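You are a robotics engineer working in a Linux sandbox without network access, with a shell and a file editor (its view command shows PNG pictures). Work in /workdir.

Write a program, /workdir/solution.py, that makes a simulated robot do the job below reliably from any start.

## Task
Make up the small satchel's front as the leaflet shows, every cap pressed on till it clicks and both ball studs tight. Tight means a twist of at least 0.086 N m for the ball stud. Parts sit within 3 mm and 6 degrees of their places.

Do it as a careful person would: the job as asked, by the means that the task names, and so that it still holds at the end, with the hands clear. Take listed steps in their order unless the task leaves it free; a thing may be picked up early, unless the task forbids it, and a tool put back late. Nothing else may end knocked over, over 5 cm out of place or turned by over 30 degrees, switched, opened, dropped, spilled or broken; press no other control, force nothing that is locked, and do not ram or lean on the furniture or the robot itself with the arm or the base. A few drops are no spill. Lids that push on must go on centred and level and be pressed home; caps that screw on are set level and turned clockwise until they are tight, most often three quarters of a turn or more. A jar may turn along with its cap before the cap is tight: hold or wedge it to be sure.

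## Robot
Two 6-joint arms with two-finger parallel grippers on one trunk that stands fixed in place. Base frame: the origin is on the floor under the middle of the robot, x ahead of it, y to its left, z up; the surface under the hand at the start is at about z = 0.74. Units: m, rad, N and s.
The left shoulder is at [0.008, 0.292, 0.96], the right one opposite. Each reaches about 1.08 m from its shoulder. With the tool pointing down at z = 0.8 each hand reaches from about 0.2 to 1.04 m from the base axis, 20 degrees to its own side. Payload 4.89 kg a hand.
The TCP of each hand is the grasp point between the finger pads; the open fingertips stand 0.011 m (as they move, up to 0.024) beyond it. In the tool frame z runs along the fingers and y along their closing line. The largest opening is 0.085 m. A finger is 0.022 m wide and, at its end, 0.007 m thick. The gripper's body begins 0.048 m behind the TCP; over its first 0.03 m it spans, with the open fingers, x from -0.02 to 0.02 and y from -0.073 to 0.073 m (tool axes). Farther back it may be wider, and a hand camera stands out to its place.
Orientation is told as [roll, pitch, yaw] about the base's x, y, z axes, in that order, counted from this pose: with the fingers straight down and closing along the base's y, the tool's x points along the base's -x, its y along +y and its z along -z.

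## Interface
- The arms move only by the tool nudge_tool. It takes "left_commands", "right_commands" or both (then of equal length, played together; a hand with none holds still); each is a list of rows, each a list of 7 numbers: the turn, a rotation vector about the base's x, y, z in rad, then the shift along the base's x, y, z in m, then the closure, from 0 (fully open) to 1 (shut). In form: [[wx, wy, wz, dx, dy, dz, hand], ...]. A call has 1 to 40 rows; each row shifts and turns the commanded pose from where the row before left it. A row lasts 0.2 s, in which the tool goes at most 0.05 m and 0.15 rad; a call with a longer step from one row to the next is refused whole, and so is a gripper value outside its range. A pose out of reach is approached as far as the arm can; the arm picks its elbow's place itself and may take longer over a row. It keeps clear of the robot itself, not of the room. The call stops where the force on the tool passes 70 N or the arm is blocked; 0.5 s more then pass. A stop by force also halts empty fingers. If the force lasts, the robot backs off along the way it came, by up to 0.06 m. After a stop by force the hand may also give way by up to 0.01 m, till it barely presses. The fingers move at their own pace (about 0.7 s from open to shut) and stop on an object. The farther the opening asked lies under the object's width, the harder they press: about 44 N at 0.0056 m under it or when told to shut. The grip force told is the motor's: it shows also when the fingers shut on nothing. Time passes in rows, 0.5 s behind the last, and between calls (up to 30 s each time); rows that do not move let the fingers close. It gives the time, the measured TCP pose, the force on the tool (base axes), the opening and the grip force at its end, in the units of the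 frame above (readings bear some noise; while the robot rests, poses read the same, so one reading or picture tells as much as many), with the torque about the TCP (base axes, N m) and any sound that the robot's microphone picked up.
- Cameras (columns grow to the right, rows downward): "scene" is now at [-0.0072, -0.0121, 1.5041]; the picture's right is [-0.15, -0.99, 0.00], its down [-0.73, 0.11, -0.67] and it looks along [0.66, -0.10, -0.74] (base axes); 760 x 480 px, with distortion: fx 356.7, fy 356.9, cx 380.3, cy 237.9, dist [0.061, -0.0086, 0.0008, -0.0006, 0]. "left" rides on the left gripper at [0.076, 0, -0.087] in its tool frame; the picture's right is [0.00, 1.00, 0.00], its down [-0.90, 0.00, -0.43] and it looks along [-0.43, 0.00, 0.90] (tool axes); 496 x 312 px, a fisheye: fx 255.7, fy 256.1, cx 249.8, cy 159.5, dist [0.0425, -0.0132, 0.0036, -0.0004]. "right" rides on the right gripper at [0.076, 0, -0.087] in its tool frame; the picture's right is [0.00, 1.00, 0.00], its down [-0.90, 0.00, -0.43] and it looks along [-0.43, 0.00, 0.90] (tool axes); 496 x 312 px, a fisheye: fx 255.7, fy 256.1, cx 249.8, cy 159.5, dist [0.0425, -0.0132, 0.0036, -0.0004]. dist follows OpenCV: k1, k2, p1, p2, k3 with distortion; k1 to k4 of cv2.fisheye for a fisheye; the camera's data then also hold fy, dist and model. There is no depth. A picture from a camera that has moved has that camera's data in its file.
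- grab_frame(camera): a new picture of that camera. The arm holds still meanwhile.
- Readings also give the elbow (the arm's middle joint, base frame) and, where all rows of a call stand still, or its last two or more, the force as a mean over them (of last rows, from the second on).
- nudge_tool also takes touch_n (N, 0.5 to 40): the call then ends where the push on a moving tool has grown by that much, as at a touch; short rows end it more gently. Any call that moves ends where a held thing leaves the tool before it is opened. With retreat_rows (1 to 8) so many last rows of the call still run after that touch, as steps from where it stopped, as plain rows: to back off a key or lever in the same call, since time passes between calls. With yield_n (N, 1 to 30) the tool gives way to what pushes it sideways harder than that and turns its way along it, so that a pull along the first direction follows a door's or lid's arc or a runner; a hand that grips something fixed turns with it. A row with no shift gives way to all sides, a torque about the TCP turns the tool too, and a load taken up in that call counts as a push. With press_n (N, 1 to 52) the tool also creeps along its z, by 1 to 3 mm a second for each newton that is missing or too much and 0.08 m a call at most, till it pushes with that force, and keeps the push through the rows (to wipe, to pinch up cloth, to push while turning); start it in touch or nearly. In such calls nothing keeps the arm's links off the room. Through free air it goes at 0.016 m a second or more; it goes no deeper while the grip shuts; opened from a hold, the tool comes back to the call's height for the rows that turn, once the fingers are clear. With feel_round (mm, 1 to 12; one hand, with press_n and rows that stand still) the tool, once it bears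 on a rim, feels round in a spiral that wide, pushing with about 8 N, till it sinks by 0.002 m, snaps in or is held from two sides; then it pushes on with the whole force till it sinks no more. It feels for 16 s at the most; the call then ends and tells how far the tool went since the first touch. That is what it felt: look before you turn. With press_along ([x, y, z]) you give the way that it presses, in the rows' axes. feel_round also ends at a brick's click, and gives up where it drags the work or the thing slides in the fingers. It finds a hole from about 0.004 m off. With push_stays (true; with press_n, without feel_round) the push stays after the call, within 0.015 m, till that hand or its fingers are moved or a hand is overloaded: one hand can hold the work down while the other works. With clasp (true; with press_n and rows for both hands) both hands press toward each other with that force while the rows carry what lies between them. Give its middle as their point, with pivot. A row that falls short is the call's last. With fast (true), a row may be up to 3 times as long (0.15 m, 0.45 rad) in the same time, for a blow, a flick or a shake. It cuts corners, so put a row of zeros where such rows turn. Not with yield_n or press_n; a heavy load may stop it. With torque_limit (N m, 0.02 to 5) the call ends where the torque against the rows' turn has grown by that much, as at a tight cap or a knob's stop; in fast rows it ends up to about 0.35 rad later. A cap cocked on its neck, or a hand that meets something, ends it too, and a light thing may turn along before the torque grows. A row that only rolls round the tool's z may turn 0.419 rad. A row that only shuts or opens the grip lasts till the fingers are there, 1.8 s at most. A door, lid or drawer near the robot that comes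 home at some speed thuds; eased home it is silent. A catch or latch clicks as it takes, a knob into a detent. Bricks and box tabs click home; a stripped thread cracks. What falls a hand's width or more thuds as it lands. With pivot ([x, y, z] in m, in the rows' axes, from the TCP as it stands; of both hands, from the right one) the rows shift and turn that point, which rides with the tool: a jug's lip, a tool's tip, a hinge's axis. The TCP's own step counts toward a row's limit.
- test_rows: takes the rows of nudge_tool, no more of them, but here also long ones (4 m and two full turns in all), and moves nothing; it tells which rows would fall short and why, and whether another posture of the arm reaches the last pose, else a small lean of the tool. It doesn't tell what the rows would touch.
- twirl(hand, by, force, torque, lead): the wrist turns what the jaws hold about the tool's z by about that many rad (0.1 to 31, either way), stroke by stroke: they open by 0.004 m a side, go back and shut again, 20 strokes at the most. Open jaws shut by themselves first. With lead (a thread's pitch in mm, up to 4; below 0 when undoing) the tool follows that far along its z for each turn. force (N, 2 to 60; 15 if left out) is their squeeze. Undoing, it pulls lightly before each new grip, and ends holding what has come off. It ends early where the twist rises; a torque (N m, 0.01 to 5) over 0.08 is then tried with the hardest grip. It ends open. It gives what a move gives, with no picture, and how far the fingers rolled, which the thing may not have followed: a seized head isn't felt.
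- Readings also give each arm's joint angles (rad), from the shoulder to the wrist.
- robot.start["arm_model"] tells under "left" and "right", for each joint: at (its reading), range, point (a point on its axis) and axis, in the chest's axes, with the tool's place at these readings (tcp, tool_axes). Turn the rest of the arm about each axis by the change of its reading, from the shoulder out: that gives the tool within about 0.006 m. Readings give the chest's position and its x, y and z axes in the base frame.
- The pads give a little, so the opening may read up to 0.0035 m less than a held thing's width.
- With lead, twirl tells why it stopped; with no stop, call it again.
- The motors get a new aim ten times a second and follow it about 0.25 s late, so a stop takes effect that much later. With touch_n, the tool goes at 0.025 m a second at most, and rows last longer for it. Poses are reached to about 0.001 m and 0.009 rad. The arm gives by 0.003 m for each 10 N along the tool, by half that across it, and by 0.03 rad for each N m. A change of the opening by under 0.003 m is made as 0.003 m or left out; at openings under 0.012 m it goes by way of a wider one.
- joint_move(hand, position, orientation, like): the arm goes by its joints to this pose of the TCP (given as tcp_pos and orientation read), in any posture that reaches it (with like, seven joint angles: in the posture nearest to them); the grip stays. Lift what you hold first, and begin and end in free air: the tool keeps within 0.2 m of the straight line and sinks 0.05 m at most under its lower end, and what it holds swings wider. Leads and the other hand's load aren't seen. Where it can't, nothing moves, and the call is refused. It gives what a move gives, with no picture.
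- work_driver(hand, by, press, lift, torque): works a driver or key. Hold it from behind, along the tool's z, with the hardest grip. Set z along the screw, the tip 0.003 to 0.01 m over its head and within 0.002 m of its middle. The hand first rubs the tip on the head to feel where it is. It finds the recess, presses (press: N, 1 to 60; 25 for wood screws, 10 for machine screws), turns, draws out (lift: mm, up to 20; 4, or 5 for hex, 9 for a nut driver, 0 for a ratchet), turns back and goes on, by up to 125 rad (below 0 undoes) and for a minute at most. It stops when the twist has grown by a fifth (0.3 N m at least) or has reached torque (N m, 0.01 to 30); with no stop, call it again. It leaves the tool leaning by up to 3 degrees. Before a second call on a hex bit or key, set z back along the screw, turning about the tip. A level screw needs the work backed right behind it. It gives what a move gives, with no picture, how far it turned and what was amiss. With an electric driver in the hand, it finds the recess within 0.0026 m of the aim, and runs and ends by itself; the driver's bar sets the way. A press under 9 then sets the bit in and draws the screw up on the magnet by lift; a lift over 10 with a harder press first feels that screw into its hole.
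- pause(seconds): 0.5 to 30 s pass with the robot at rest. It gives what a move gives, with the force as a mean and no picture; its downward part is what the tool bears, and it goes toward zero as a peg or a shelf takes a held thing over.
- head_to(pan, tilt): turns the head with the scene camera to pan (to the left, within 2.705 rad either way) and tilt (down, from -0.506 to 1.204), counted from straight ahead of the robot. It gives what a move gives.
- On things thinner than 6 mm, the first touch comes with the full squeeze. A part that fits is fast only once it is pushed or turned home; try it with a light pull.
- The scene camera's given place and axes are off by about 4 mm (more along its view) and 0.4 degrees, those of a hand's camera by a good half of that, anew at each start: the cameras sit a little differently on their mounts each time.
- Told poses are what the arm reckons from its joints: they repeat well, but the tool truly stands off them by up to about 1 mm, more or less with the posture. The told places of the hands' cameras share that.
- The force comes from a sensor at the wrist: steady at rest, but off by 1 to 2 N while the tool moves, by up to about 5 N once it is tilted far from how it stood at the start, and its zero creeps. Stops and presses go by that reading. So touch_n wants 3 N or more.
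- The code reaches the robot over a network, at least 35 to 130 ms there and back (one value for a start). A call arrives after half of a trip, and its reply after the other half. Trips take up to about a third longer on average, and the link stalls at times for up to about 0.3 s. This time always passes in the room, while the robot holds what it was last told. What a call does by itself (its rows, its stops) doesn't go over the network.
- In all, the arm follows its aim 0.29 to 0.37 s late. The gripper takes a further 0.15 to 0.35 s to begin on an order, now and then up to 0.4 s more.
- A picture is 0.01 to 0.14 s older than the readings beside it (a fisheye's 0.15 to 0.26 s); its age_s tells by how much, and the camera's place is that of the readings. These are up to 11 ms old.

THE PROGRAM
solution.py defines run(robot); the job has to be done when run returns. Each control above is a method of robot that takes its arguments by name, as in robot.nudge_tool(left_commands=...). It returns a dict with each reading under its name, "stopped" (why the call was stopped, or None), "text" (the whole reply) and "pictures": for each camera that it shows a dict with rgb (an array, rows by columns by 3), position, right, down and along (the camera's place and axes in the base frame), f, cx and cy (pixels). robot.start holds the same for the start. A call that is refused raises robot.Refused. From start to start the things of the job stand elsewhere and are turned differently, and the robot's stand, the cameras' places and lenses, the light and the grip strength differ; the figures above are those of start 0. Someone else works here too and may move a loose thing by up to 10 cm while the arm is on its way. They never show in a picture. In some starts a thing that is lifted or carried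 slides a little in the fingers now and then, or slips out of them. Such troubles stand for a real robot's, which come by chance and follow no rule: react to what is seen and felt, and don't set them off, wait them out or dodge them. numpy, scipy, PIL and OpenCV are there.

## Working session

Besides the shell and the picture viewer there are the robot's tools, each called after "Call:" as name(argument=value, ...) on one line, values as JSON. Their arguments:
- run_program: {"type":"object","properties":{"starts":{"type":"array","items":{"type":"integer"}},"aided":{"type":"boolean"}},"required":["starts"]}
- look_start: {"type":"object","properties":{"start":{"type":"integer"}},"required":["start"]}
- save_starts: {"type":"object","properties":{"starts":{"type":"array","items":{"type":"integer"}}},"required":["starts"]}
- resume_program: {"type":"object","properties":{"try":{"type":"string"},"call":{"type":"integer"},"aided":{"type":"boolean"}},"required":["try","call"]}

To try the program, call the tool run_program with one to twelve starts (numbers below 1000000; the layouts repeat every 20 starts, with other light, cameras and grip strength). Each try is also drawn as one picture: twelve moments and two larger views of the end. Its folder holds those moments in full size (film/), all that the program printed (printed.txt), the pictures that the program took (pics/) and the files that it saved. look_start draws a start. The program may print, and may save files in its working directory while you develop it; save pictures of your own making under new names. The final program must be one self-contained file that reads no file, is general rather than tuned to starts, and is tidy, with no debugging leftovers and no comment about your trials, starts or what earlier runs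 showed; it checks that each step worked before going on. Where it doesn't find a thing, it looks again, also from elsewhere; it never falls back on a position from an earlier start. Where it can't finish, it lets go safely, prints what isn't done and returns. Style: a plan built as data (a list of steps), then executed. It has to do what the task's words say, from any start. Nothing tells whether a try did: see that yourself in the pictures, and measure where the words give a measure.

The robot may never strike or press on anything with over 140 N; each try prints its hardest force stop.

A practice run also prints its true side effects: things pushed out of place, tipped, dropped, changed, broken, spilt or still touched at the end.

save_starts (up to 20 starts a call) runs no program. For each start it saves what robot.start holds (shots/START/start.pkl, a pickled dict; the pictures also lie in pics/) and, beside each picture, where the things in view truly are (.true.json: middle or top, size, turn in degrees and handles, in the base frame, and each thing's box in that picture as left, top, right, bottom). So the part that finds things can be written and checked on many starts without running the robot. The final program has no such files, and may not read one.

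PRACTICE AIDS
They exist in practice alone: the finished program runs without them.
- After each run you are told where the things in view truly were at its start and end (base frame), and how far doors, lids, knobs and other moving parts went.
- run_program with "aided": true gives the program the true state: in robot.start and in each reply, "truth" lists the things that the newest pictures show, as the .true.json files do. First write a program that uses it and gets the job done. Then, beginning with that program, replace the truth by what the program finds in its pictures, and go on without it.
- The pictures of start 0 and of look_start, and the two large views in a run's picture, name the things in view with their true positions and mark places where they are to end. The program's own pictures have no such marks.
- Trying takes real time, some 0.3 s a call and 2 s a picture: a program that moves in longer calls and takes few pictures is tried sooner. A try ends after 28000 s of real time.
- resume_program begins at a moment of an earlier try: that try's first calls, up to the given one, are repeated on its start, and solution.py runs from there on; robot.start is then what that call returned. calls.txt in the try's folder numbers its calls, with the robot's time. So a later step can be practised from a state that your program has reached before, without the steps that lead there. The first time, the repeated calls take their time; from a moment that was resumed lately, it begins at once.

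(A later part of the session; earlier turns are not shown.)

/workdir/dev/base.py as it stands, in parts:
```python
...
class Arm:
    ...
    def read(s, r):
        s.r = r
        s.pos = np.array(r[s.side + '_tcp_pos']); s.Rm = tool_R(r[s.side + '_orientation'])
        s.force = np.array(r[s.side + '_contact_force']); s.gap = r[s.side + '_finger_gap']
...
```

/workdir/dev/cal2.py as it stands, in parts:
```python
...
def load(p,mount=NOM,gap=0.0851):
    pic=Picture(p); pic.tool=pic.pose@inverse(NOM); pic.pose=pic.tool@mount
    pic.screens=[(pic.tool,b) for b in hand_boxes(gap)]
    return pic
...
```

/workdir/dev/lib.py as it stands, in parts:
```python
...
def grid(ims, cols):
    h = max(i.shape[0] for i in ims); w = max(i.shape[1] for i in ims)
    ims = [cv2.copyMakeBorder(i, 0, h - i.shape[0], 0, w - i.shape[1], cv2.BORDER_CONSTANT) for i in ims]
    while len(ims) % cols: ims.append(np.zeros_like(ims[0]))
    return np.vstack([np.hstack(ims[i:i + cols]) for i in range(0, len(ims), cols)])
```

```bash
cd /workdir; cat dev/p1_geometry.py dev/p2_shapes.py
```

```text
from dataclasses import dataclass, field

import cv2
import numpy as np
from scipy.spatial.transform import Rotation

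MM = 1e-3
UP = np.array([0.0, 0.0, 1.0])


# ---------------------------------------------------------------- poses

def frame(position=(0, 0, 0), turn=(0, 0, 0)):
    """A 4 x 4 pose from a position and a rotation vector."""
    pose = np.eye(4)
    pose[:3, :3] = cv2.Rodrigues(np.array(turn, float))[0]
    pose[:3, 3] = position
    return pose


def level(position, yaw=0.0):
    return frame(position, (0, 0, yaw))


def inverse(pose):
    return np.linalg.inv(pose)


def carry(pose, points):
    return np.asarray(points, float) @ pose[:3, :3].T + pose[:3, 3]


def shifted(pose, by):
    return frame(by) @ pose


def lifted(pose, height):
    return shifted(pose, (0, 0, height))


def varied(pose, change):
    """The pose shifted by change[:3] and turned in place by change[3:], in the outer axes."""
    result = frame(turn=change[3:6]) @ pose
    result[:3, 3] = pose[:3, 3] + change[:3]
    return result


def difference(pose, start):
    """The change that takes start to pose; the counterpart of varied."""
    turn = Rotation.from_matrix(pose[:3, :3] @ start[:3, :3].T).as_rotvec()
    return np.r_[pose[:3, 3] - start[:3, 3], turn]


def yaw_of(pose):
    return np.arctan2(pose[1, 0], pose[0, 0])


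def tilt_of(pose):
    return np.arccos(np.clip(pose[2, 2], -1, 1))


def wrap(angle):
    return (angle + np.pi) % (2 * np.pi) - np.pi


def norm(vector):
    return float(np.linalg.norm(vector))


def unit(vectors):
    return vectors / (np.linalg.norm(vectors, axis=-1, keepdims=True) + 1e-12)


# ---------------------------------------------------------------- shapes (drawn in mm)

STEP, LIGHT_LINE, DARK_LINE = 0, 1, -1


def arc(x, y, radius, start, end):
    angles = np.radians(np.linspace(start, end, 2 + int(abs(end - start) / 12)))
    return np.c_[x + radius * np.cos(angles), y + radius * np.sin(angles)]


def mirrored(right_half):
    """A closed anticlockwise outline from its right half, given from the bottom up."""
    half = np.vstack(right_half).astype(float)
    return np.vstack([half, half[::-1] * (-1, 1), half[:1]])


def rounded(half_width, bottom, top, bottom_radius, top_radius):
    return mirrored([arc(half_width - bottom_radius, bottom + bottom_radius, bottom_radius, -90, 0),
                     arc(half_width - top_radius, top - top_radius, top_radius, 0, 90)])


def along(line, spacing):
    """Evenly spaced points on a line of points, and the line's direction at each."""
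    line = np.asarray(line, float)
    run = np.r_[0, np.cumsum(np.linalg.norm(np.diff(line, axis=0), axis=1))]
    count = max(2, int(round(run[-1] / spacing)))
    places = (np.arange(count) + 0.5) * run[-1] / count

    def at(offset):
        return np.stack([np.interp(places + offset, run, column) for column in line.T], -1)

    return at(0), unit(at(0.3 * spacing) - at(-0.3 * spacing))


def contour_of(lines):
    """Points (m), directions and kinds from (line in mm, height in mm, spacing, kind) entries."""
    pieces = []
    for line, height, spacing, kind in lines:
        line = np.asarray(line, float)
        if line.shape[1] == 2:
            line = np.c_[line, np.full(len(line), height)]
        points, directions = along(line, spacing)
        pieces.append((points * MM, directions, np.full(len(points), kind)))
    return [np.concatenate(column) for column in zip(*pieces)]


class Plate:
    """A flat part with its origin on its face; y points to the satchel's handle."""

    def __init__(self, name, colour, outline, holes=(), stitches=None, marks=(), thickness=4.0):
        self.name, self.colour, self.outline, self.stitches = name, colour, outline, stitches
        self.holes, self.marks = np.reshape(holes, (-1, 2)), marks
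        self.height = thickness * MM
        self.box = np.array([[*outline.min(0), -thickness], [*outline.max(0), 0]]) * MM
        spacing = np.clip(np.ptp(outline, axis=0).max() / 80, 0.9, 2.2)
        lines = [(outline, 0, spacing, STEP)]
        lines += [(arc(x, y, HOLE_RADIUS, 0, 360), 0, 1.0, STEP) for x, y in self.holes]
        lines += [(mark, 0, 1.5, DARK_LINE) for mark in marks]
        if stitches is not None:
            lines.append((stitches, 0, 0.6 * spacing, LIGHT_LINE))
        self.face = contour_of(lines)
        self.foot = contour_of([(outline, -thickness, spacing, STEP)])

    def contour(self, eye):
        """What a camera at eye (in the part's frame) sees of the edges."""
        points, directions, _ = self.foot
        facing = np.sum(np.cross(directions, UP) * unit(eye - points), axis=1) > 0.3
        if self.height > 10 * MM:
            facing[:] = False
        return [np.concatenate([top, low[facing]]) for top, low in zip(self.face, self.foot)]


class Turned:
    """A round part with its origin in the middle of its foot, made of convex (radius, height) profiles."""

    def __init__(self, name, colour, profiles, bore=None):
        self.name, self.colour, self.bore = name, colour, bore
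        ring = arc(0, 0, 1, 0, 360)[:-1]
        ring = unit(along(np.vstack([ring, ring[:1]]), 0.1)[0])
        self.bodies = [np.vstack([np.c_[radius * ring, np.full(len(ring), height)]
                                  for radius, height in profile]) * MM for profile in profiles]
        self.radius, self.height = np.vstack(profiles).max(0) * MM
        self.box = np.array([[-self.radius, -self.radius, 0], [self.radius, self.radius, self.height]])

    def contour(self, eye):
        """The silhouette from eye (in the part's frame), and the rims of a flat face."""
        sight = unit(UP * self.height / 2 - eye)
        axes = np.linalg.svd(sight[None])[2][1:]

        def flat(points):
            return ((points - eye) @ axes.T / ((points - eye) @ sight)[:, None] * 1e3).astype(np.float32)

        rims = [body[cv2.convexHull(flat(body), returnPoints=False)[:, 0]] for body in self.bodies]
        pieces = []
        for rim in rims:
            points, directions, kinds = contour_of([(np.vstack([rim, rim[:1]]) / MM, 0, 0.7, STEP)])
            free = np.ones(len(points), bool)
            for other in rims:
                if other is not rim:
                    hull = flat(other)
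                    free &= [cv2.pointPolygonTest(hull, (float(u), float(v)), True) < -3 for u, v in flat(points)]
            pieces.append((points[free], directions[free], kinds[free]))
        if self.bore:
            top = self.height / MM if eye[2] > 0 else 0.0
            near = np.degrees(np.arctan2(eye[1], eye[0]))
            pieces.append(contour_of([(arc(0, 0, self.bore, 0, 360), top, 0.6, STEP),
                                      (arc(0, 0, self.radius / MM, near - 55, near + 55), top, 0.7, STEP)]))
        return [np.concatenate(column) for column in zip(*pieces)]


def domed(radius, side, height):
    angles = np.radians(np.linspace(0, 80, 7))
    return [(radius, 0), *zip(radius * np.cos(angles), side + (height - side) * np.sin(angles) / np.sin(angles[-1]))]


HOLE_RADIUS = 2.5
SATCHEL = Plate('satchel', (140, 82, 54), rounded(111.15, -78.1, 78.1, 14, 14),
                stitches=rounded(107.4, -74.3, 74.3, 10.6, 10.6), thickness=42.0)
FLAP = Plate('flap panel', (62, 108, 98), rounded(105.1, -28.1, 28.1, 19, 4.5),
             [(-89, 6), (-54, 6), (-15, 8), (0, -15), (15, 8), (54, 6), (89, 6)],
             rounded(102.15, -25.05, 25.05, 16, 2.5))
POCKET = Plate('pocket panel', (228, 184, 122), rounded(102.1, -27.1, 27.1, 13, 3.5),
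               [(-89, -4), (-54, -4), (54, -4), (89, -4)], rounded(99.15, -24.05, 24.05, 9.5, 1.5))
BADGE = Plate('cat badge', (215, 190, 135),
              mirrored([arc(11, -8.5, 16.1, -90, 0), (27.1, 11.5), (24, 24.7), (9, 11.6)]),
              [(-15, 5.5), (0, -17.5), (15, 5.5)],
              marks=[[(side * 11.5, low), (side * 22.5, high)]
                     for side in (-1, 1) for low, high in ((-13, -7.7), (-16.3, -13.5))])
STRAP = Plate('closing strap', (88, 56, 50),
              mirrored([(0, -61.9), (9.5, -52.8), arc(5.5, 57.7, 4, 0, 90)]), [(0, -42), (0, 50)],
              mirrored([(0, -57.8), (6.55, -51.4), (6.55, 58.7)]))
TAB = Plate('ring tab', (150, 52, 54), rounded(10, -14, 21, 10, 0.3), [(0, 0)])
RIVET_CAP = Turned('rivet cap', (200, 155, 50), [domed(6.9, 4.2, 6.8)])
EYE_CAP = Turned('eye cap', (50, 110, 195), [domed(6.05, 4.3, 7.2)])
NOSE_CAP = Turned('nose cap', (215, 115, 140), [domed(6.05, 4.3, 7.2)])
CONCHO = Turned('silver concho', (175, 175, 170), [[(11.1, 0), (11.1, 4)]], bore=2.6)
STUD = Turned('ball stud', (200, 155, 50), [[(7.9, 0), (7.9, 7.2), (5, 9.5)], arc(0, 18.2, 8.25, -70, 80)])


# ---------------------------------------------------------------- the hand
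# Its frame has the origin at the TCP, z up along the fingers and y along their closing line.

FULL_GAP = 0.085
FINGER_REACH = ([0.0, 12.3, 21.3, 29.3, 42.4, 55.3, 68.4, 85.1], [24.0, 24.1, 24.0, 23.6, 22.2, 20.0, 16.6, 10.8])
CAMERA_MOUNT = frame((-0.0757, 0, 0.087), (0, -np.radians(25.51), 0)) @ np.array(
    [[0, 1, 0, 0], [1, 0, 0, 0], [0, 0, -1, 0], [0, 0, 0, 1.0]])


def finger_reach(gap):
    """How far the fingertips stand beyond the TCP at this opening."""
    return float(np.interp(gap / MM, *FINGER_REACH)) * MM


class Pads:
    """The outlines of the wide open finger pads."""

    edges = contour_of([(line, 0, 0.6, STEP) for side in (-1, 1) for line in (
        [(-9.3, side * 43.4, -10), (-9.3, side * 48.4, -10)],
        [(-6.5, side * 42.4, -10), (8, side * 42.4, -10)],
        [(10.1, side * 42.4, -8), (10.1, side * 42.4, 15)])])

    def contour(self, eye):
        return self.edges


def hand_boxes(gap):
    """Boxes in the hand's frame that hold the fingers and the gripper's body."""
    inner, tip = gap / 2 - 0.7 * MM, -finger_reach(gap)
    boxes = [[(-0.022, -0.075, 0.046), (0.022, 0.075, 0.12)]]
    for side in (-1, 1):
        for half, thickness, low, high in ((0.011, 0.009, tip, tip + 0.040), (0.010, 0.017, tip + 0.004, tip + 0.040),
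                                           (0.019, 0.040, tip + 0.034, 0.050)):
            near, far = sorted((side * inner, side * (inner + thickness)))
            boxes.append([(-half, near, low), (half, far, high)])
    return np.array(boxes)
```

```bash
cd /workdir; cat dev/p3_vision.py dev/p5_hand.py
```

```text
# ---------------------------------------------------------------- pictures

class Picture:
    """A picture with its lens; pose is the camera's, and screens are (pose, box) pairs that hide things."""

    def __init__(self, data, gains=1.0):
        self.rgb = np.clip(data['rgb'].astype(np.float32) * np.float32(gains) / 255, 0, 1)
        self.lab = cv2.cvtColor(cv2.GaussianBlur(self.rgb, (0, 0), 0.6), cv2.COLOR_RGB2Lab)
        self.focal, self.centre = np.array([data['f'], data['fy']]), np.array([data['cx'], data['cy']])
        self.bend, self.fisheye = np.array(data['dist'], float), data['model'] == 'fisheye'
        self.pose = frame(data['position'])
        axes = np.array([data['right'], data['down'], data['along']]).T
        self.pose[:3, :3] = Rotation.from_matrix(axes).as_matrix()
        self.screens = []

    def pixels(self, points):
        """Where points in the camera's frame fall in the picture."""
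        x, y, z = np.moveaxis(points, -1, 0)
        k = self.bend
        if self.fisheye:
            radius = np.hypot(x, y) + 1e-12
            angle = np.arctan2(radius, z)
            scale = angle * np.polyval([*k[::-1], 1], np.minimum(angle, 1.4) ** 2) / radius
            u, v = x * scale, y * scale
        else:
            x, y = x / np.maximum(z, 1e-3), y / np.maximum(z, 1e-3)
            square = x * x + y * y
            scale = np.polyval([k[4], k[1], k[0], 1], np.minimum(square, 3))
            u = x * scale + 2 * k[2] * x * y + k[3] * (square + 2 * x * x)
            v = y * scale + 2 * k[3] * x * y + k[2] * (square + 2 * y * y)
        return np.stack([u, v], -1) * self.focal + self.centre

    def project(self, points):
        return self.pixels(carry(inverse(self.pose), points))

    def shows(self, points, margin=3):
        """Which points in the base frame lie in the picture and behind no screen."""
        pixels = self.project(points)
        seen = np.all((pixels > margin) & (pixels < np.array(self.rgb.shape[1::-1]) - 1 - margin), axis=-1)
        for pose, (low, high) in self.screens:
            back = inverse(pose)
            eye = carry(back, self.pose[:3, 3])
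            way = carry(back, points) - eye + 1e-12
            first, second = (low - eye) / way, (high - eye) / way
            enter, leave = np.minimum(first, second).max(-1), np.maximum(first, second).min(-1)
            seen &= (enter > leave) | (enter > 1) | (leave < 0)
        return seen


def sample(image, pixels):
    pixels = pixels.astype(np.float32)
    return cv2.remap(image, pixels[..., 0], pixels[..., 1], cv2.INTER_CUBIC, borderMode=cv2.BORDER_REPLICATE)


# ---------------------------------------------------------------- fitting a shape's edges

def edge_offsets(picture, pixels, normals, kinds, reach):
    """For each pixel, the offset along its normal to the best edge of its kind, and that edge's worth."""
    steps = np.arange(-int(2 * reach) - 5, int(2 * reach) + 6) / 2
    across = pixels[:, None] + normals[:, None] * steps[:, None]
    sideways = normals[:, None, ::-1] * (0.7, -0.7)
    profile = sum(sample(picture.lab, across + k * sideways) for k in (-1, 0, 1)) / 3
    step = np.linalg.norm(profile[:, 6:-2] - profile[:, 2:-6], axis=-1)
    light = profile[..., 0] * kinds[:, None]
    before, after = light[:, 4:-4] - light[:, :-8], light[:, 4:-4] - light[:, 8:]
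    is_step = (kinds == STEP)[:, None]
    response = np.where(is_step, step, (before + after) / 2)
    strength = np.maximum(np.where(is_step, step / 2, np.minimum(before, after)), 0)[:, 1:-1]
    left, middle, right = response[:, :-2], response[:, 1:-1], response[:, 2:]
    places = steps[5:-5] + 0.25 * np.clip((right - left) / (2 * middle - left - right + 1e-6), -1, 1)
    worth = np.where((middle >= left) & (middle > right), strength ** 2 / (strength ** 2 + 9), 0)
    best = np.argmax(worth * np.exp(-0.5 * (places / reach) ** 2), axis=1)
    rows = np.arange(len(best))
    return places[rows, best], worth[rows, best]


def match_edges(picture, shape, in_camera, reach):
    """The shape's visible edge points, with the edge that each one finds in the picture."""
    points, directions, kinds = shape.contour(inverse(in_camera)[:3, 3])
    if not isinstance(shape, Pads):
        seen = picture.shows(carry(picture.pose @ in_camera, points))
        points, directions, kinds = points[seen], directions[seen], kinds[seen]
    if len(points) == 0:
        return points, np.zeros((0, 2)), np.zeros((0, 2)), np.zeros(0), np.zeros(0)
    pixels = picture.pixels(carry(in_camera, points))
    normals = unit(picture.pixels(carry(in_camera, points + 1e-4 * directions)) - pixels)[:, ::-1] * (1, -1)
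    offsets, worth = edge_offsets(picture, pixels, normals, kinds, reach)
    return points, normals, pixels + normals * offsets[:, None], offsets, worth


def align(sights, spread, reaches):
    """Finds the changes that lay each (picture, shape, changes -> pose in camera) on its edges.

    spread is how large each change is likely to be. Gives the changes, their remaining spread,
    and the share of each sight's edges that the picture bears out.
    """
    spread = np.maximum(spread, 1e-7)
    changes, steps = np.zeros(len(spread)), np.eye(len(spread)) * 1e-5
    for reach in reaches:
        matches = [match_edges(picture, shape, place(changes), reach) for picture, shape, place in sights]
        worth = np.concatenate([match[4] for match in matches])

        def misses(at):
            return np.concatenate([np.sum((picture.pixels(carry(place(at), points)) - found) * normals, axis=1)
                                   for (picture, _, place), (points, normals, found, _, _) in zip(sights, matches)])

        miss = misses(changes)
        slopes = np.stack([misses(changes + step) - miss for step in steps], -1) / 1e-5
        move = np.zeros(len(spread))
        for _ in range(4):
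            weights = 2 * worth / (1 + ((miss + slopes @ move) / (0.3 * reach)) ** 2) ** 2
            stiffness = slopes.T @ (slopes * weights[:, None]) + np.diag(spread ** -2)
            move = -np.linalg.solve(stiffness, slopes.T @ (weights * miss) + changes / spread ** 2)
        changes = changes + move
    shares = []
    for picture, shape, place in sights:
        offsets, worth = match_edges(picture, shape, place(changes), 1.5)[3:]
        shares.append(np.sum(worth * np.exp(-(offsets / 0.8) ** 2)) / max(len(worth), 20))
    return changes, np.sqrt(np.diag(np.linalg.inv(stiffness))), shares


@dataclass
class Fit:
    pose: np.ndarray
    share: float
    doubt: np.ndarray = field(default_factory=lambda: np.zeros(6))


def fit(shape, pose, pictures, spread, reaches=(5, 3.5, 2.5, 1.5, 1.5)):
    """Refines a pose in the base frame; spread is in mm and mrad."""
    sights = [(picture, shape, lambda change, back=inverse(picture.pose): back @ varied(pose, change))
              for picture in pictures]
    change, doubt, shares = align(sights, np.array(spread) * MM, reaches)
    return Fit(varied(pose, change), float(np.mean(shares)), doubt)


# ---------------------------------------------------------------- moving a hand

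class Trouble(Exception):
    """A step didn't go as it should."""


class Hand:
    """One arm. Its pose is reckoned in the frame that its own camera sees."""

    def __init__(self, robot, side):
        self.robot, self.side = robot, side
        self.mount, self.gains, self.offset = CAMERA_MOUNT, 1.0, np.zeros(3)
        self.note(robot.start)
        self.closure = 1 - min(self.gap / FULL_GAP, 1)

    def note(self, reply):
        self.reply = reply
        self.told = np.array(reply[f'{self.side}_tcp_pos'])
        self.pose = frame(self.told + self.offset,
                          Rotation.from_euler('xyz', reply[f'{self.side}_orientation']).as_rotvec())
        self.gap = reply[f'{self.side}_finger_gap']
        self.force = np.array(reply[f'{self.side}_contact_force'])
        self.moment = np.array(reply[f'{self.side}_moment'])
        return reply

    def rows(self, poses, step=0.04, turn=0.14):
        rows, start = [], self.pose
        for pose in poses:
            change = difference(pose, start)
            count = max(1, int(np.ceil(max(norm(change[:3]) / step, norm(change[3:]) / turn))))
            rows += [[*(change[3:] / count).tolist(), *(change[:3] / count).tolist(), float(self.closure)]] * count
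            start = pose
        return rows

    def still(self, count):
        return [[0.0] * 6 + [float(self.closure)]] * count

    def play(self, rows, **options):
        """Plays rows; gives the reason if they were stopped."""
        for first in range(0, len(rows), 40):
            reply = self.note(self.robot.nudge_tool(**{f'{self.side}_commands': rows[first:first + 40]}, **options))
            if reply['stopped']:
                return reply['stopped']
        return None

    def move(self, *poses, step=0.04, turn=0.14):
        stopped = self.play(self.rows(poses, step, turn) + self.still(1))
        if stopped:
            raise Trouble(f'the {self.side} arm was stopped: {stopped}')

    def settle(self, target, shift=0.25 * MM, turn=0.004):
        """Corrects the pose by way of small detours, since the arm ignores very small steps."""
        for _ in range(5):
            error = difference(target, self.pose)
            turned = max(abs(error[5]), norm(error[3:5]) / 2) > turn
            if not turned and norm(error[:2]) < shift and abs(error[2]) < 2.5 * shift:
                return
            goal = target if turned else varied(self.pose, np.r_[error[:3], 0, 0, 0])
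            self.move(varied(goal, np.array([0, 0, 0.003, 0, 0, 0.02 * turned])), goal)

    def set_gap(self, gap):
        self.closure = float(np.clip(1 - gap / FULL_GAP, 0, 1))
        self.play(self.still(2))

    def look(self):
        picture = Picture(self.robot.grab_frame(camera=self.side)['pictures'][self.side], self.gains)
        self.pose = picture.hand = picture.pose @ inverse(CAMERA_MOUNT)
        self.offset = self.pose[:3, 3] - self.told
        picture.pose = self.pose @ self.mount
        picture.screens = [(self.pose, box) for box in hand_boxes(self.gap)]
        return picture

    def calibrate(self, pictures, satchel):
        """Finds how the camera sits on the hand from views of the satchel and of the open fingers."""
        sights = [(picture, SATCHEL, lambda change, hand=picture.hand:
                   inverse(hand @ varied(CAMERA_MOUNT, change[:6])) @ varied(satchel, change[6:]))
                  for picture in pictures]
        sights += [(picture, Pads(), lambda change: inverse(varied(CAMERA_MOUNT, change[:6]))) for picture in pictures]
        spread = np.array([3, 3, 3, 6, 6, 6, 6, 6, 3, 0, 0, 40]) * MM
        change, _, shares = align(sights, spread, (12, 9, 6, 4, 2.5, 1.5, 1.5))
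        self.mount = varied(CAMERA_MOUNT, change[:6])
        for picture in pictures:
            picture.pose = picture.hand @ self.mount
        return Fit(varied(satchel, change[6:]), min(shares))


def viewpoint(point, height, yaw, ahead=0.0):
    """A hand pose with the TCP this high over the point, drawn back so that the point lies ahead of it."""
    return level(point, yaw) @ frame((-ahead, 0, height))
```

```bash
cd /workdir; cat dev/lib.py dev/x_common.py dev/x1.py
```

```text
import pickle, glob, os, sys, json, time
for _f in sorted(glob.glob('/workdir/dev/p[0-9]_*.py')):
    exec(compile(open(_f).read(), _f, 'exec'))
np.set_printoptions(precision=2, suppress=True, linewidth=200)
def overlay(pic, items, scale=3, box=None):
    im = cv2.resize((pic.rgb[:, :, ::-1] * 255).astype(np.uint8), None, fx=scale, fy=scale, interpolation=cv2.INTER_CUBIC)
    allp = []
    for shape, T in items:
        pts, n, found, off, w = match_edges(pic, shape, inverse(pic.pose) @ T, 1.5)
        for (u, v), o, ww in zip(pic.project(carry(T, pts)), off, w):
            c = (0, 255, 0) if ww > 0.4 and abs(o) < 0.7 else (255, 0, 255)
            cv2.circle(im, (int(round((u + .5) * scale - .5)), int(round((v + .5) * scale - .5))), 0 if scale < 5 else 1, c, -1)
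            allp.append((u, v))
    if box is not None:
        cu, cv_ = (np.mean(allp, 0) if len(box) == 2 else box[2:]) if (allp or len(box) > 2) else (248, 156)
        im = cv2.getRectSubPix(im, (box[0] * scale, box[1] * scale), (float(int(cu * scale)) + .5, float(int(cv_ * scale)) + .5))
    return im
def grid(ims, cols):
    h = max(i.shape[0] for i in ims); w = max(i.shape[1] for i in ims)
    ims = [cv2.copyMakeBorder(i, 0, h - i.shape[0], 0, w - i.shape[1], cv2.BORDER_CONSTANT) for i in ims]
    while len(ims) % cols: ims.append(np.zeros_like(ims[0]))
    return np.vstack([np.hstack(ims[i:i + cols]) for i in range(0, len(ims), cols)])

import pickle
np.set_printoptions(precision=2, suppress=True, linewidth=200)
SHOTS = {}
def keep(name, pic, items=()):
    SHOTS[name] = dict(rgb=(pic.rgb * 255).round().astype(np.uint8), pose=pic.pose, hand=pic.hand, screens=pic.screens, items=[(s.name, T) for s, T in items])
    pickle.dump(SHOTS, open('shots.pkl', 'wb'))
def truth(robot, name):
    T = robot.start['truth']; T = T['things'] if isinstance(T, dict) else T
    return [t for t in T if t['name'] == name]
def extra(h):
    return [l for l in h.reply['text'].split('\n') if not l.startswith(('left', 'right', 'chest', 'head', 'time'))]
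def show(tag, h, ref=None):
    d = '' if ref is None else difference(h.pose, ref) * 1e3
    print(tag, d, 'F', h.force, 'M', h.moment, 'gap %.1f' % (h.gap * 1e3), 'grip', h.reply[h.side + '_grasp_force'], extra(h))

def calib(h, sat):
    pics = []
    for yaw in (0, 0.9, -0.9):
        h.move(viewpoint(sat[:3, 3], 0.10, yaw, -0.01)); pics.append(h.look())
    f = h.calibrate(pics, sat); print(h.side, 'mount', difference(h.mount, CAMERA_MOUNT) * 1e3, f.share, f.pose[:3, 3] * 1e3)
    return f.pose
def pick(h, shape, T, grasp, width, name):
    h.closure = 1 - min(1, (width + 0.014) / FULL_GAP)
    G = T @ grasp
    h.move(lifted(h.pose, 0.03), lifted(G, 0.08), lifted(G, 0.04) @ frame((0.03, 0, 0)))
    p1 = h.look(); h.move(lifted(G, 0.015)); p2 = h.look()
    f = fit(shape, T, [p1, p2], [3, 3, 2, 0, 0, 30 if isinstance(shape, Plate) else 0]); print(name, 'seen', difference(f.pose, T) * 1e3, f.share)
    T = f.pose; G = T @ grasp; keep(name + '_pre', p2, [(shape, T)])
    h.move(lifted(G, 0.008)); h.settle(lifted(G, 0.008)); h.move(G, step=0.004); show('down', h, G)
    h.set_gap(width - 0.004); show('shut', h, G)
    p = h.look(); f = fit(shape, T, [p], [2, 2, 0.2, 2, 2, 30 if isinstance(shape, Plate) else 0]); print('  gripped', difference(inverse(h.pose) @ f.pose, inverse(grasp)) * 1e3, f.share)
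    held = inverse(h.pose) @ f.pose; keep(name + '_grip', p, [(shape, f.pose)])
    h.move(lifted(G, 0.01), lifted(G, 0.07), step=0.02); show('up', h)
    return held
def hover(h, shape, held, sat, seat, height, name):
    goal = lifted(sat @ seat @ inverse(held), height)
    h.move(lifted(goal, 0.03), goal); p = h.look()
    f = fit(shape, h.pose @ held, [p], [2, 2, 2, 10, 10, 20] if isinstance(shape, Plate) else [2, 2, .3, 0, 0, 0])
    print('  held', difference(inverse(h.pose) @ f.pose, held) * 1e3, f.doubt * 1e3, f.share)
    held = inverse(h.pose) @ f.pose
    p.screens.append((f.pose, shape.box + [[-MM], [MM]]))
    s = fit(SATCHEL, sat, [p], [2, 2, 1, 0, 0, 10], (3, 2, 1.5)); print('  sat', difference(s.pose, sat) * 1e3, s.doubt * 1e3, s.share)
    p.screens.pop(); keep(name + '_hover', p, [(shape, f.pose), (SATCHEL, s.pose)])
    goal = s.pose @ seat @ inverse(held)
    h.settle(lifted(goal, height)); show('aligned', h, goal)
    return goal
def run(robot):
    L, R = Hand(robot, 'left'), Hand(robot, 'right')
    t = truth(robot, 'small satchel')[0]
    sat0 = level((*t['centre'][:2], 0.7815), np.radians(t['yaw'])) @ frame((0, -0.017, 0))
    sat = calib(L, sat0)
    for shape, seat, width in ((FLAP, (0, 0.0421, 0.004), 0.056), (POCKET, (0, -0.0401, 0.004), 0.054)):
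        t = truth(robot, shape.name)[0]
        T = level((*t['centre'][:2], 0.761), np.radians(t['yaw']))
        held = pick(L, shape, T, frame((0, 0, finger_reach(width) - 0.0065)), width, shape.name)
        goal = hover(L, shape, held, sat, frame(seat), 0.02, shape.name)
        L.play(L.rows([goal], 0.002), touch_n=4); show('touch', L, goal)
        keep(shape.name + '_down', L.look())
        L.set_gap(width + 0.008); show('open', L, goal)
        L.move(lifted(goal, 0.05), step=0.015); p = L.look()
        f = fit(shape, sat @ frame(seat), [p], [2, 2, 2, 20, 20, 20]); print('  placed', difference(inverse(sat) @ f.pose, frame(seat)) * 1e3, f.share); keep(shape.name + '_done', p, [(shape, f.pose)])
    L.move(level((0.45, 0.35, 1.0)))
    sat = calib(R, sat0)
    for i, x in enumerate((-0.0892, 0.0892)):
        t = truth(robot, 'rivet cap')[i]
        held = pick(R, RIVET_CAP, level((*t['centre'][:2], 0.755)), frame((0, 0, finger_reach(0.014) + 0.0005)), 0.0138, f'cap{i}')
        goal = hover(R, RIVET_CAP, held, sat, level((x, -0.0441, 0.004), np.pi / 2), 0.010, f'cap{i}')
        for k in range(11):
            R.move(lifted(R.pose, -0.0012)) if k == 0 else R.play([[0, 0, 0, 0, 0, -0.0012, R.closure]] + R.still(2))
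            show(f' step{k}', R, goal)
            if R.force[2] > 35: break
        keep(f'cap{i}_down', R.look())
        R.set_gap(0.022); R.move(lifted(goal, 0.03), step=0.015); keep(f'cap{i}_done', R.look())
```

View /workdir/start0/pics/000_scene.png

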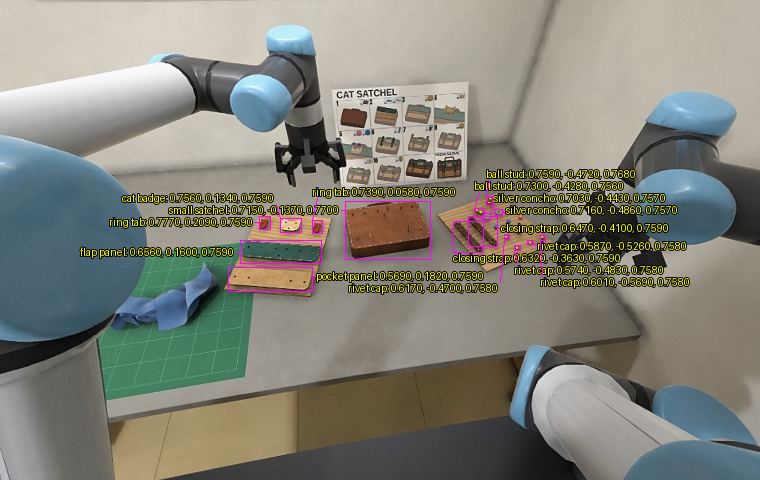

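```bash
cd /workdir; ls runs/007_start0 runs/007_start0/*/ pics | head -80; cat runs/007_start0/printed.txt | tail -60; cat runs/007_start0/calls.txt | tail -50
```

```text
pics:
leaf0.png
leaf1.png
leaf2.png
m0.png
m1.png
m2.png
m3.png
m4.png
t.png
t2.png
va.png
vb.png
vc.png

runs/007_start0:
calls.txt
film
film.png
pics
printed.txt
shots.pkl
solution.py

runs/007_start0/film/:
00_0s.png
01_14s.png
02_33s.png
03_44s.png
04_54s.png
05_69s.png
06_88s.png
07_99s.png
08_112s.png
09_125s.png
10_148s.png
11_163s.png

runs/007_start0/pics/:
000_left.json
000_left.png
000_right.json
000_right.png
000_scene.json
000_scene.png
002_left.json
002_left.png
004_left.json
004_left.png
007_left.json
007_left.png
009_left.json
009_left.png
011_left.json
011_left.png
016_left.json
016_left.png
020_left.json
020_left.png
028_left.json
028_left.png
032_left.json
032_left.png
035_left.json
035_left.png
037_left.json
037_left.png
044_left.json
044_left.png
048_left.json
048_left.png
057_left.json
057_left.png
060_left.json
060_left.png
064_right.json
064_right.png
067_right.json
067_right.png
069_right.json
down [ 0.56  0.07 -0.12 -0.    0.   -1.57] F [-0.2  0.   0.9] M [ 0.   -0.01  0.01] gap 70.5 grip 0.0 []
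shut [ 0.56  0.07 -0.02 -0.    0.   -1.57] F [-0.1 -0.1  1.1] M [ 0.02 -0.02  0.01] gap 56.0 grip 25.2 []
  gripped [ 0.47  0.01  0.23  1.07  0.22 -1.37] 0.8051387001624001
up  F [-0.8  0.2 -1. ] M [-0.04 -0.11 -0.02] gap 56.0 grip 25.9 []
  held [-0.65 -0.01  0.16  2.35 -1.5   0.14] [0.05 0.1  0.09 1.71 7.31 0.5 ] 0.7272743952594001
  sat [ 0.11 -0.06  0.43  0.   -0.   -0.09] [0.09 0.13 0.07 0.   0.   1.34] 0.8696028887542456
aligned [ 0.51 -0.26 20.06 -1.21 -1.48 -0.94] F [ 0.3  0.  -0.3] M [0.01 0.05 0.  ] gap 56.0 grip 25.5 []
touch [ 0.01 -0.06  3.16 -1.21 -1.48 -0.94] F [-0.3  0.1  1. ] M [ 0.   -0.05  0.  ] gap 56.0 grip 25.2 ["stopped in row 11 (left hand): the force on the tool changed by as much as was asked; the commanded pose now lies on the row's line, as far along as the tool got"]
open [-0.4  -0.19  2.96 -1.21 -1.48 -0.94] F [0.  0.3 0.5] M [-0.03  0.    0.01] gap 64.4 grip 0.1 []
  placed [ 0.36 -0.17  0.53  2.25  1.27 -0.83] 0.7643250913201808
pocket panel seen [ 0.31 -0.1  -0.76  0.    0.   -7.66] 0.5191950929028666
down [ 0.12 -0.45  0.21 -1.75 -6.78 -1.2 ] F [-0.1  0.3  0.8] M [-0.04 -0.01  0.  ] gap 68.4 grip 0.0 []
shut [ 0.12 -0.45  0.31 -1.75 -6.78 -1.2 ] F [0.1 0.2 0.8] M [-0.01  0.02  0.02] gap 54.0 grip 20.4 []
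  gripped [-0.42 -0.05 -0.1  -6.06 -0.71 -0.15] 0.5163838783784155
up  F [-0.5  0.3 -0.3] M [-0.04 -0.06 -0.01] gap 54.0 grip 20.6 []
  held [-0.63 -0.04  0.46 -1.56  1.2   0.4 ] [0.06 0.13 0.1  1.9  8.52 0.59] 0.5926455755244278
  sat [ 0.23 -0.26  0.43 -0.   -0.    0.62] [0.05 0.13 0.07 0.   0.   0.87] 0.8546591072719805
aligned [-0.22  0.27 19.89 -1.54  0.55 -0.18] F [-0.6 -0.1  0.4] M [ 0.02 -0.08  0.  ] gap 54.0 grip 20.9 []
touch [-0.62 -0.03  2.89 -1.63  2.54 -0.18] F [-0.1  0.   1.4] M [-0.01  0.04  0.01] gap 54.0 grip 20.9 ["stopped in row 10 (left hand): the force on the tool changed by as much as was asked; the commanded pose now lies on the row's line, as far along as the tool got"]
open [-0.33  0.06  3.2  -1.63  2.54 -0.18] F [0.  0.1 0.4] M [-0.02  0.    0.  ] gap 61.9 grip 0.1 []
  placed [ 0.45 -0.45  0.58  9.03  3.11  0.39] 0.5521123155567328
right mount [ 1.79  1.61 -1.81  2.99 -0.05 -2.15] 0.6578956360008764 [ 698.89 -137.59  782.78]
cap0 seen [ 1.08  0.43  0.59 -0.   -0.   -0.  ] 0.7506293632667265
down [ 0.24 -0.08 -0.38  5.   -1.99  3.  ] F [-0.1  0.1  0.1] M [ 0.01 -0.02  0.01] gap 27.6 grip 0.0 []
shut [ 0.24 -0.08 -0.38  5.   -1.99  3.  ] F [0.3 0.1 0.3] M [0.01 0.04 0.01] gap 14.1 grip 20.9 []
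  gripped [-0.27 -0.11  0.49 -6.32  1.26 -3.48] 0.5976877540792432
up  F [ 0.   0.2 -0.6] M [0.   0.   0.01] gap 14.1 grip 21.3 []
  held [-0.18  0.    0.03 -0.   -0.   -0.  ] [0.22 0.13 0.29 0.   0.   0.  ] 0.7313061293771772
  sat [ 0.24 -0.61 -0.28  0.   -0.    0.77] [0.07 0.09 0.16 0.   0.   0.71] 0.6936702427375191
aligned [-0.02 -0.2  10.57 -1.37  1.2  -2.01] F [-0.1  0.7 -0.6] M [-0.09 -0.02  0.  ] gap 14.1 grip 21.2 []
 step0 [-0.12 -0.3   9.17 -1.37  1.2  -2.01] F [0.8 0.4 0.1] M [-0.05  0.11  0.01] gap 14.1 grip 21.2 []
 step1 [-0.12 -0.3   7.67 -1.37  1.2  -2.01] F [-0.1 -0.1  0.3] M [ 0.04 -0.02  0.02] gap 14.1 grip 21.9 []
 step2 [-0.12 -0.5   6.37 -1.37  1.2  -2.01] F [ 0.3 -0.2 -0.1] M [0.05 0.03 0.  ] gap 14.1 grip 21.9 []
 step3 [-0.22 -0.5   5.37 -1.37  1.2  -2.01] F [ 0.  -0.1  0.4] M [0.03 0.   0.  ] gap 14.1 grip 21.5 []
 step4 [-0.12 -0.4   4.47 -1.37  1.2  -2.01] F [ 0.3 -0.3  0.4] M [0.06 0.04 0.  ] gap 14.1 grip 21.7 []
 step5 [-0.12 -0.2   2.87 -1.37  1.2  -2.01] F [0.6 0.7 0.7] M [0.01 0.01 0.01] gap 14.1 grip 21.5 []
 step6 [-0.12 -0.1   1.67 -1.37  1.2  -2.01] F [0.4 0.2 0.3] M [0.02 0.   0.01] gap 14.1 grip 22.2 []
 step7 [-0.02 -0.1   1.47 -1.37  1.2  -2.01] F [-0.4 -0.3  2.5] M [ 0.06 -0.07  0.  ] gap 14.1 grip 21.6 []
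 step8 [ 0.18 -0.1   1.37 -1.28 -0.8  -2.01] F [-0.1 -0.6  5.1] M [ 0.06 -0.08  0.02] gap 14.1 grip 21.9 []
 step9 [-0.22  0.1   1.27 -1.28 -0.8  -2.01] F [-0.3  0.   6.9] M [0.12 0.12 0.01] gap 14.1 grip 22.1 []
 step10 [ 0.48 -0.    1.07 -3.13 -3.89 -2.02] F [ 0.5 -0.3  8.9] M [-0.05 -0.11  0.  ] gap 14.1 grip 21.5 []
cap1 seen [ 1.42  0.22  0.71  0.   -0.   -0.  ] 0.7633402113897594
down [ 0.04  0.81 -0.47 -0.01 -5.   -4.  ] F [ 0.1  0.3 -0.1] M [-0.02  0.    0.  ] gap 27.6 grip 0.0 []
shut [-0.06  0.81 -0.37 -0.01 -5.   -4.  ] F [0.1 0.3 0. ] M [-0.03  0.    0.  ] gap 14.1 grip 20.6 []
  gripped [ 0.3   0.04  0.44 -0.9   3.61  4.21] 0.6986770026437729
up  F [-0.7 -0.1 -0.1] M [ 0.02 -0.11 -0.01] gap 14.1 grip 21.3 []
  held [-0.08 -0.04  0.06  0.   -0.   -0.  ] [0.23 0.12 0.29 0.   0.   0.  ] 0.6990972369571157
  sat [-0.22 -0.16  0.4  -0.    0.   -0.34] [0.08 0.09 0.19 0.   0.   0.69] 0.6625287748895853
aligned [-0.08  0.16 10.21  1.39 -7.35 -1.21] F [0.  0.5 0. ] M [-0.05 -0.01  0.  ] gap 14.1 grip 21.1 []
 step0 [-0.28  0.26  8.71  1.39 -7.35 -1.21] F [-0.2  0.1  0.1] M [-0.01 -0.03  0.  ] gap 14.1 grip 20.5 []
 step1 [-0.28  0.36  7.71  1.39 -7.35 -1.21] F [0.2 0.  0. ] M [ 0.    0.   -0.01] gap 14.1 grip 21.1 []
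 step2 [-0.38  0.46  6.21  1.39 -7.35 -1.21] F [-0.4  0.4  0.5] M [-0.05 -0.05  0.  ] gap 14.1 grip 21.0 []
 step3 [-0.18  0.26  5.11  1.39 -7.35 -1.21] F [0.4 0.2 0.5] M [-0.01  0.06  0.  ] gap 14.1 grip 21.1 []
 step4 [-0.38  0.26  4.01  1.39 -7.35 -1.21] F [-0.2  0.6 -0.1] M [-0.07 -0.06  0.01] gap 14.1 grip 21.0 []
 step5 [-0.18  0.06  2.51  1.39 -7.35 -1.21] F [ 0.5 -0.3  0.6] M [-0.04 -0.09  0.  ] gap 14.1 grip 21.3 []
 step6 [-0.08  0.36  1.11  1.39 -7.35 -1.21] F [0.6 0.  0.3] M [-0.02 -0.01  0.  ] gap 14.1 grip 20.5 []
 step7 [ 0.02  0.36  0.81  1.39 -7.35 -1.21] F [0.9 0.5 2. ] M [-0.06  0.05  0.  ] gap 14.1 grip 21.5 []
 step8 [ 0.12  0.36  0.61  1.39 -7.35 -1.21] F [-0.1  0.3  5. ] M [-0.06  0.02  0.  ] gap 14.1 grip 20.6 []
 step9 [ 0.22  0.26  0.81  1.15 -1.35 -2.21] F [-0.6  0.2  8.1] M [-0.08  0.01  0.01] gap 14.1 grip 21.7 []
 step10 [ 0.12  0.36  0.71  1.31 -5.35 -1.21] F [0.8 0.3 9.3] M [-0.12  0.02  0.02] gap 14.1 grip 20.9 []
77 104.4 s nudge_tool
78 105.7 s nudge_tool
79 107.0 s nudge_tool
80 108.3 s nudge_tool
81 109.5 s nudge_tool
82 110.8 s nudge_tool
83 112.1 s nudge_tool
84 113.4 s nudge_tool
85 114.7 s nudge_tool
86 116.0 s nudge_tool
87 116.0 s grab_frame
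88 117.7 s nudge_tool
89 119.0 s nudge_tool
90 119.0 s grab_frame
91 123.0 s nudge_tool
92 123.0 s grab_frame
93 124.1 s nudge_tool
94 124.2 s grab_frame
95 125.3 s nudge_tool
96 126.6 s nudge_tool
97 127.9 s nudge_tool
98 129.2 s nudge_tool
99 130.5 s nudge_tool
100 131.8 s nudge_tool
101 133.3 s nudge_tool
102 134.7 s nudge_tool
103 134.8 s grab_frame
104 136.7 s nudge_tool
105 139.4 s nudge_tool
106 139.5 s grab_frame
107 140.9 s nudge_tool
108 142.2 s nudge_tool
109 143.4 s nudge_tool
110 144.7 s nudge_tool
111 146.0 s nudge_tool
112 147.1 s nudge_tool
113 148.3 s nudge_tool
114 149.6 s nudge_tool
115 150.9 s nudge_tool
116 152.2 s nudge_tool
117 153.5 s nudge_tool
118 154.8 s nudge_tool
119 156.1 s nudge_tool
120 157.3 s nudge_tool
121 158.6 s nudge_tool
122 159.9 s nudge_tool
123 159.9 s grab_frame
124 162.1 s nudge_tool
125 163.4 s nudge_tool
126 163.4 s grab_frame
```

```bash
cd /workdir; cat > dev/v7.py <<'E'
exec(open('/workdir/dev/lib.py').read())
S=pickle.load(open('runs/007_start0/shots.pkl','rb'))
print(list(S))
names=['flap panel_grip','flap panel_hover','flap panel_done','pocket panel_done','cap0_pre','cap0_grip','cap0_hover','cap0_down','cap1_done']
cv2.imwrite('pics/t.png',grid([S[n]['rgb'][:,:,::-1].copy() for n in names],3))
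E
python3 dev/v7.py
```

```text
['flap panel_pre', 'flap panel_grip', 'flap panel_hover', 'flap panel_down', 'flap panel_done', 'pocket panel_pre', 'pocket panel_grip', 'pocket panel_hover', 'pocket panel_down', 'pocket panel_done', 'cap0_pre', 'cap0_grip', 'cap0_hover', 'cap0_down', 'cap0_done', 'cap1_pre', 'cap1_grip', 'cap1_hover', 'cap1_down', 'cap1_done']
```

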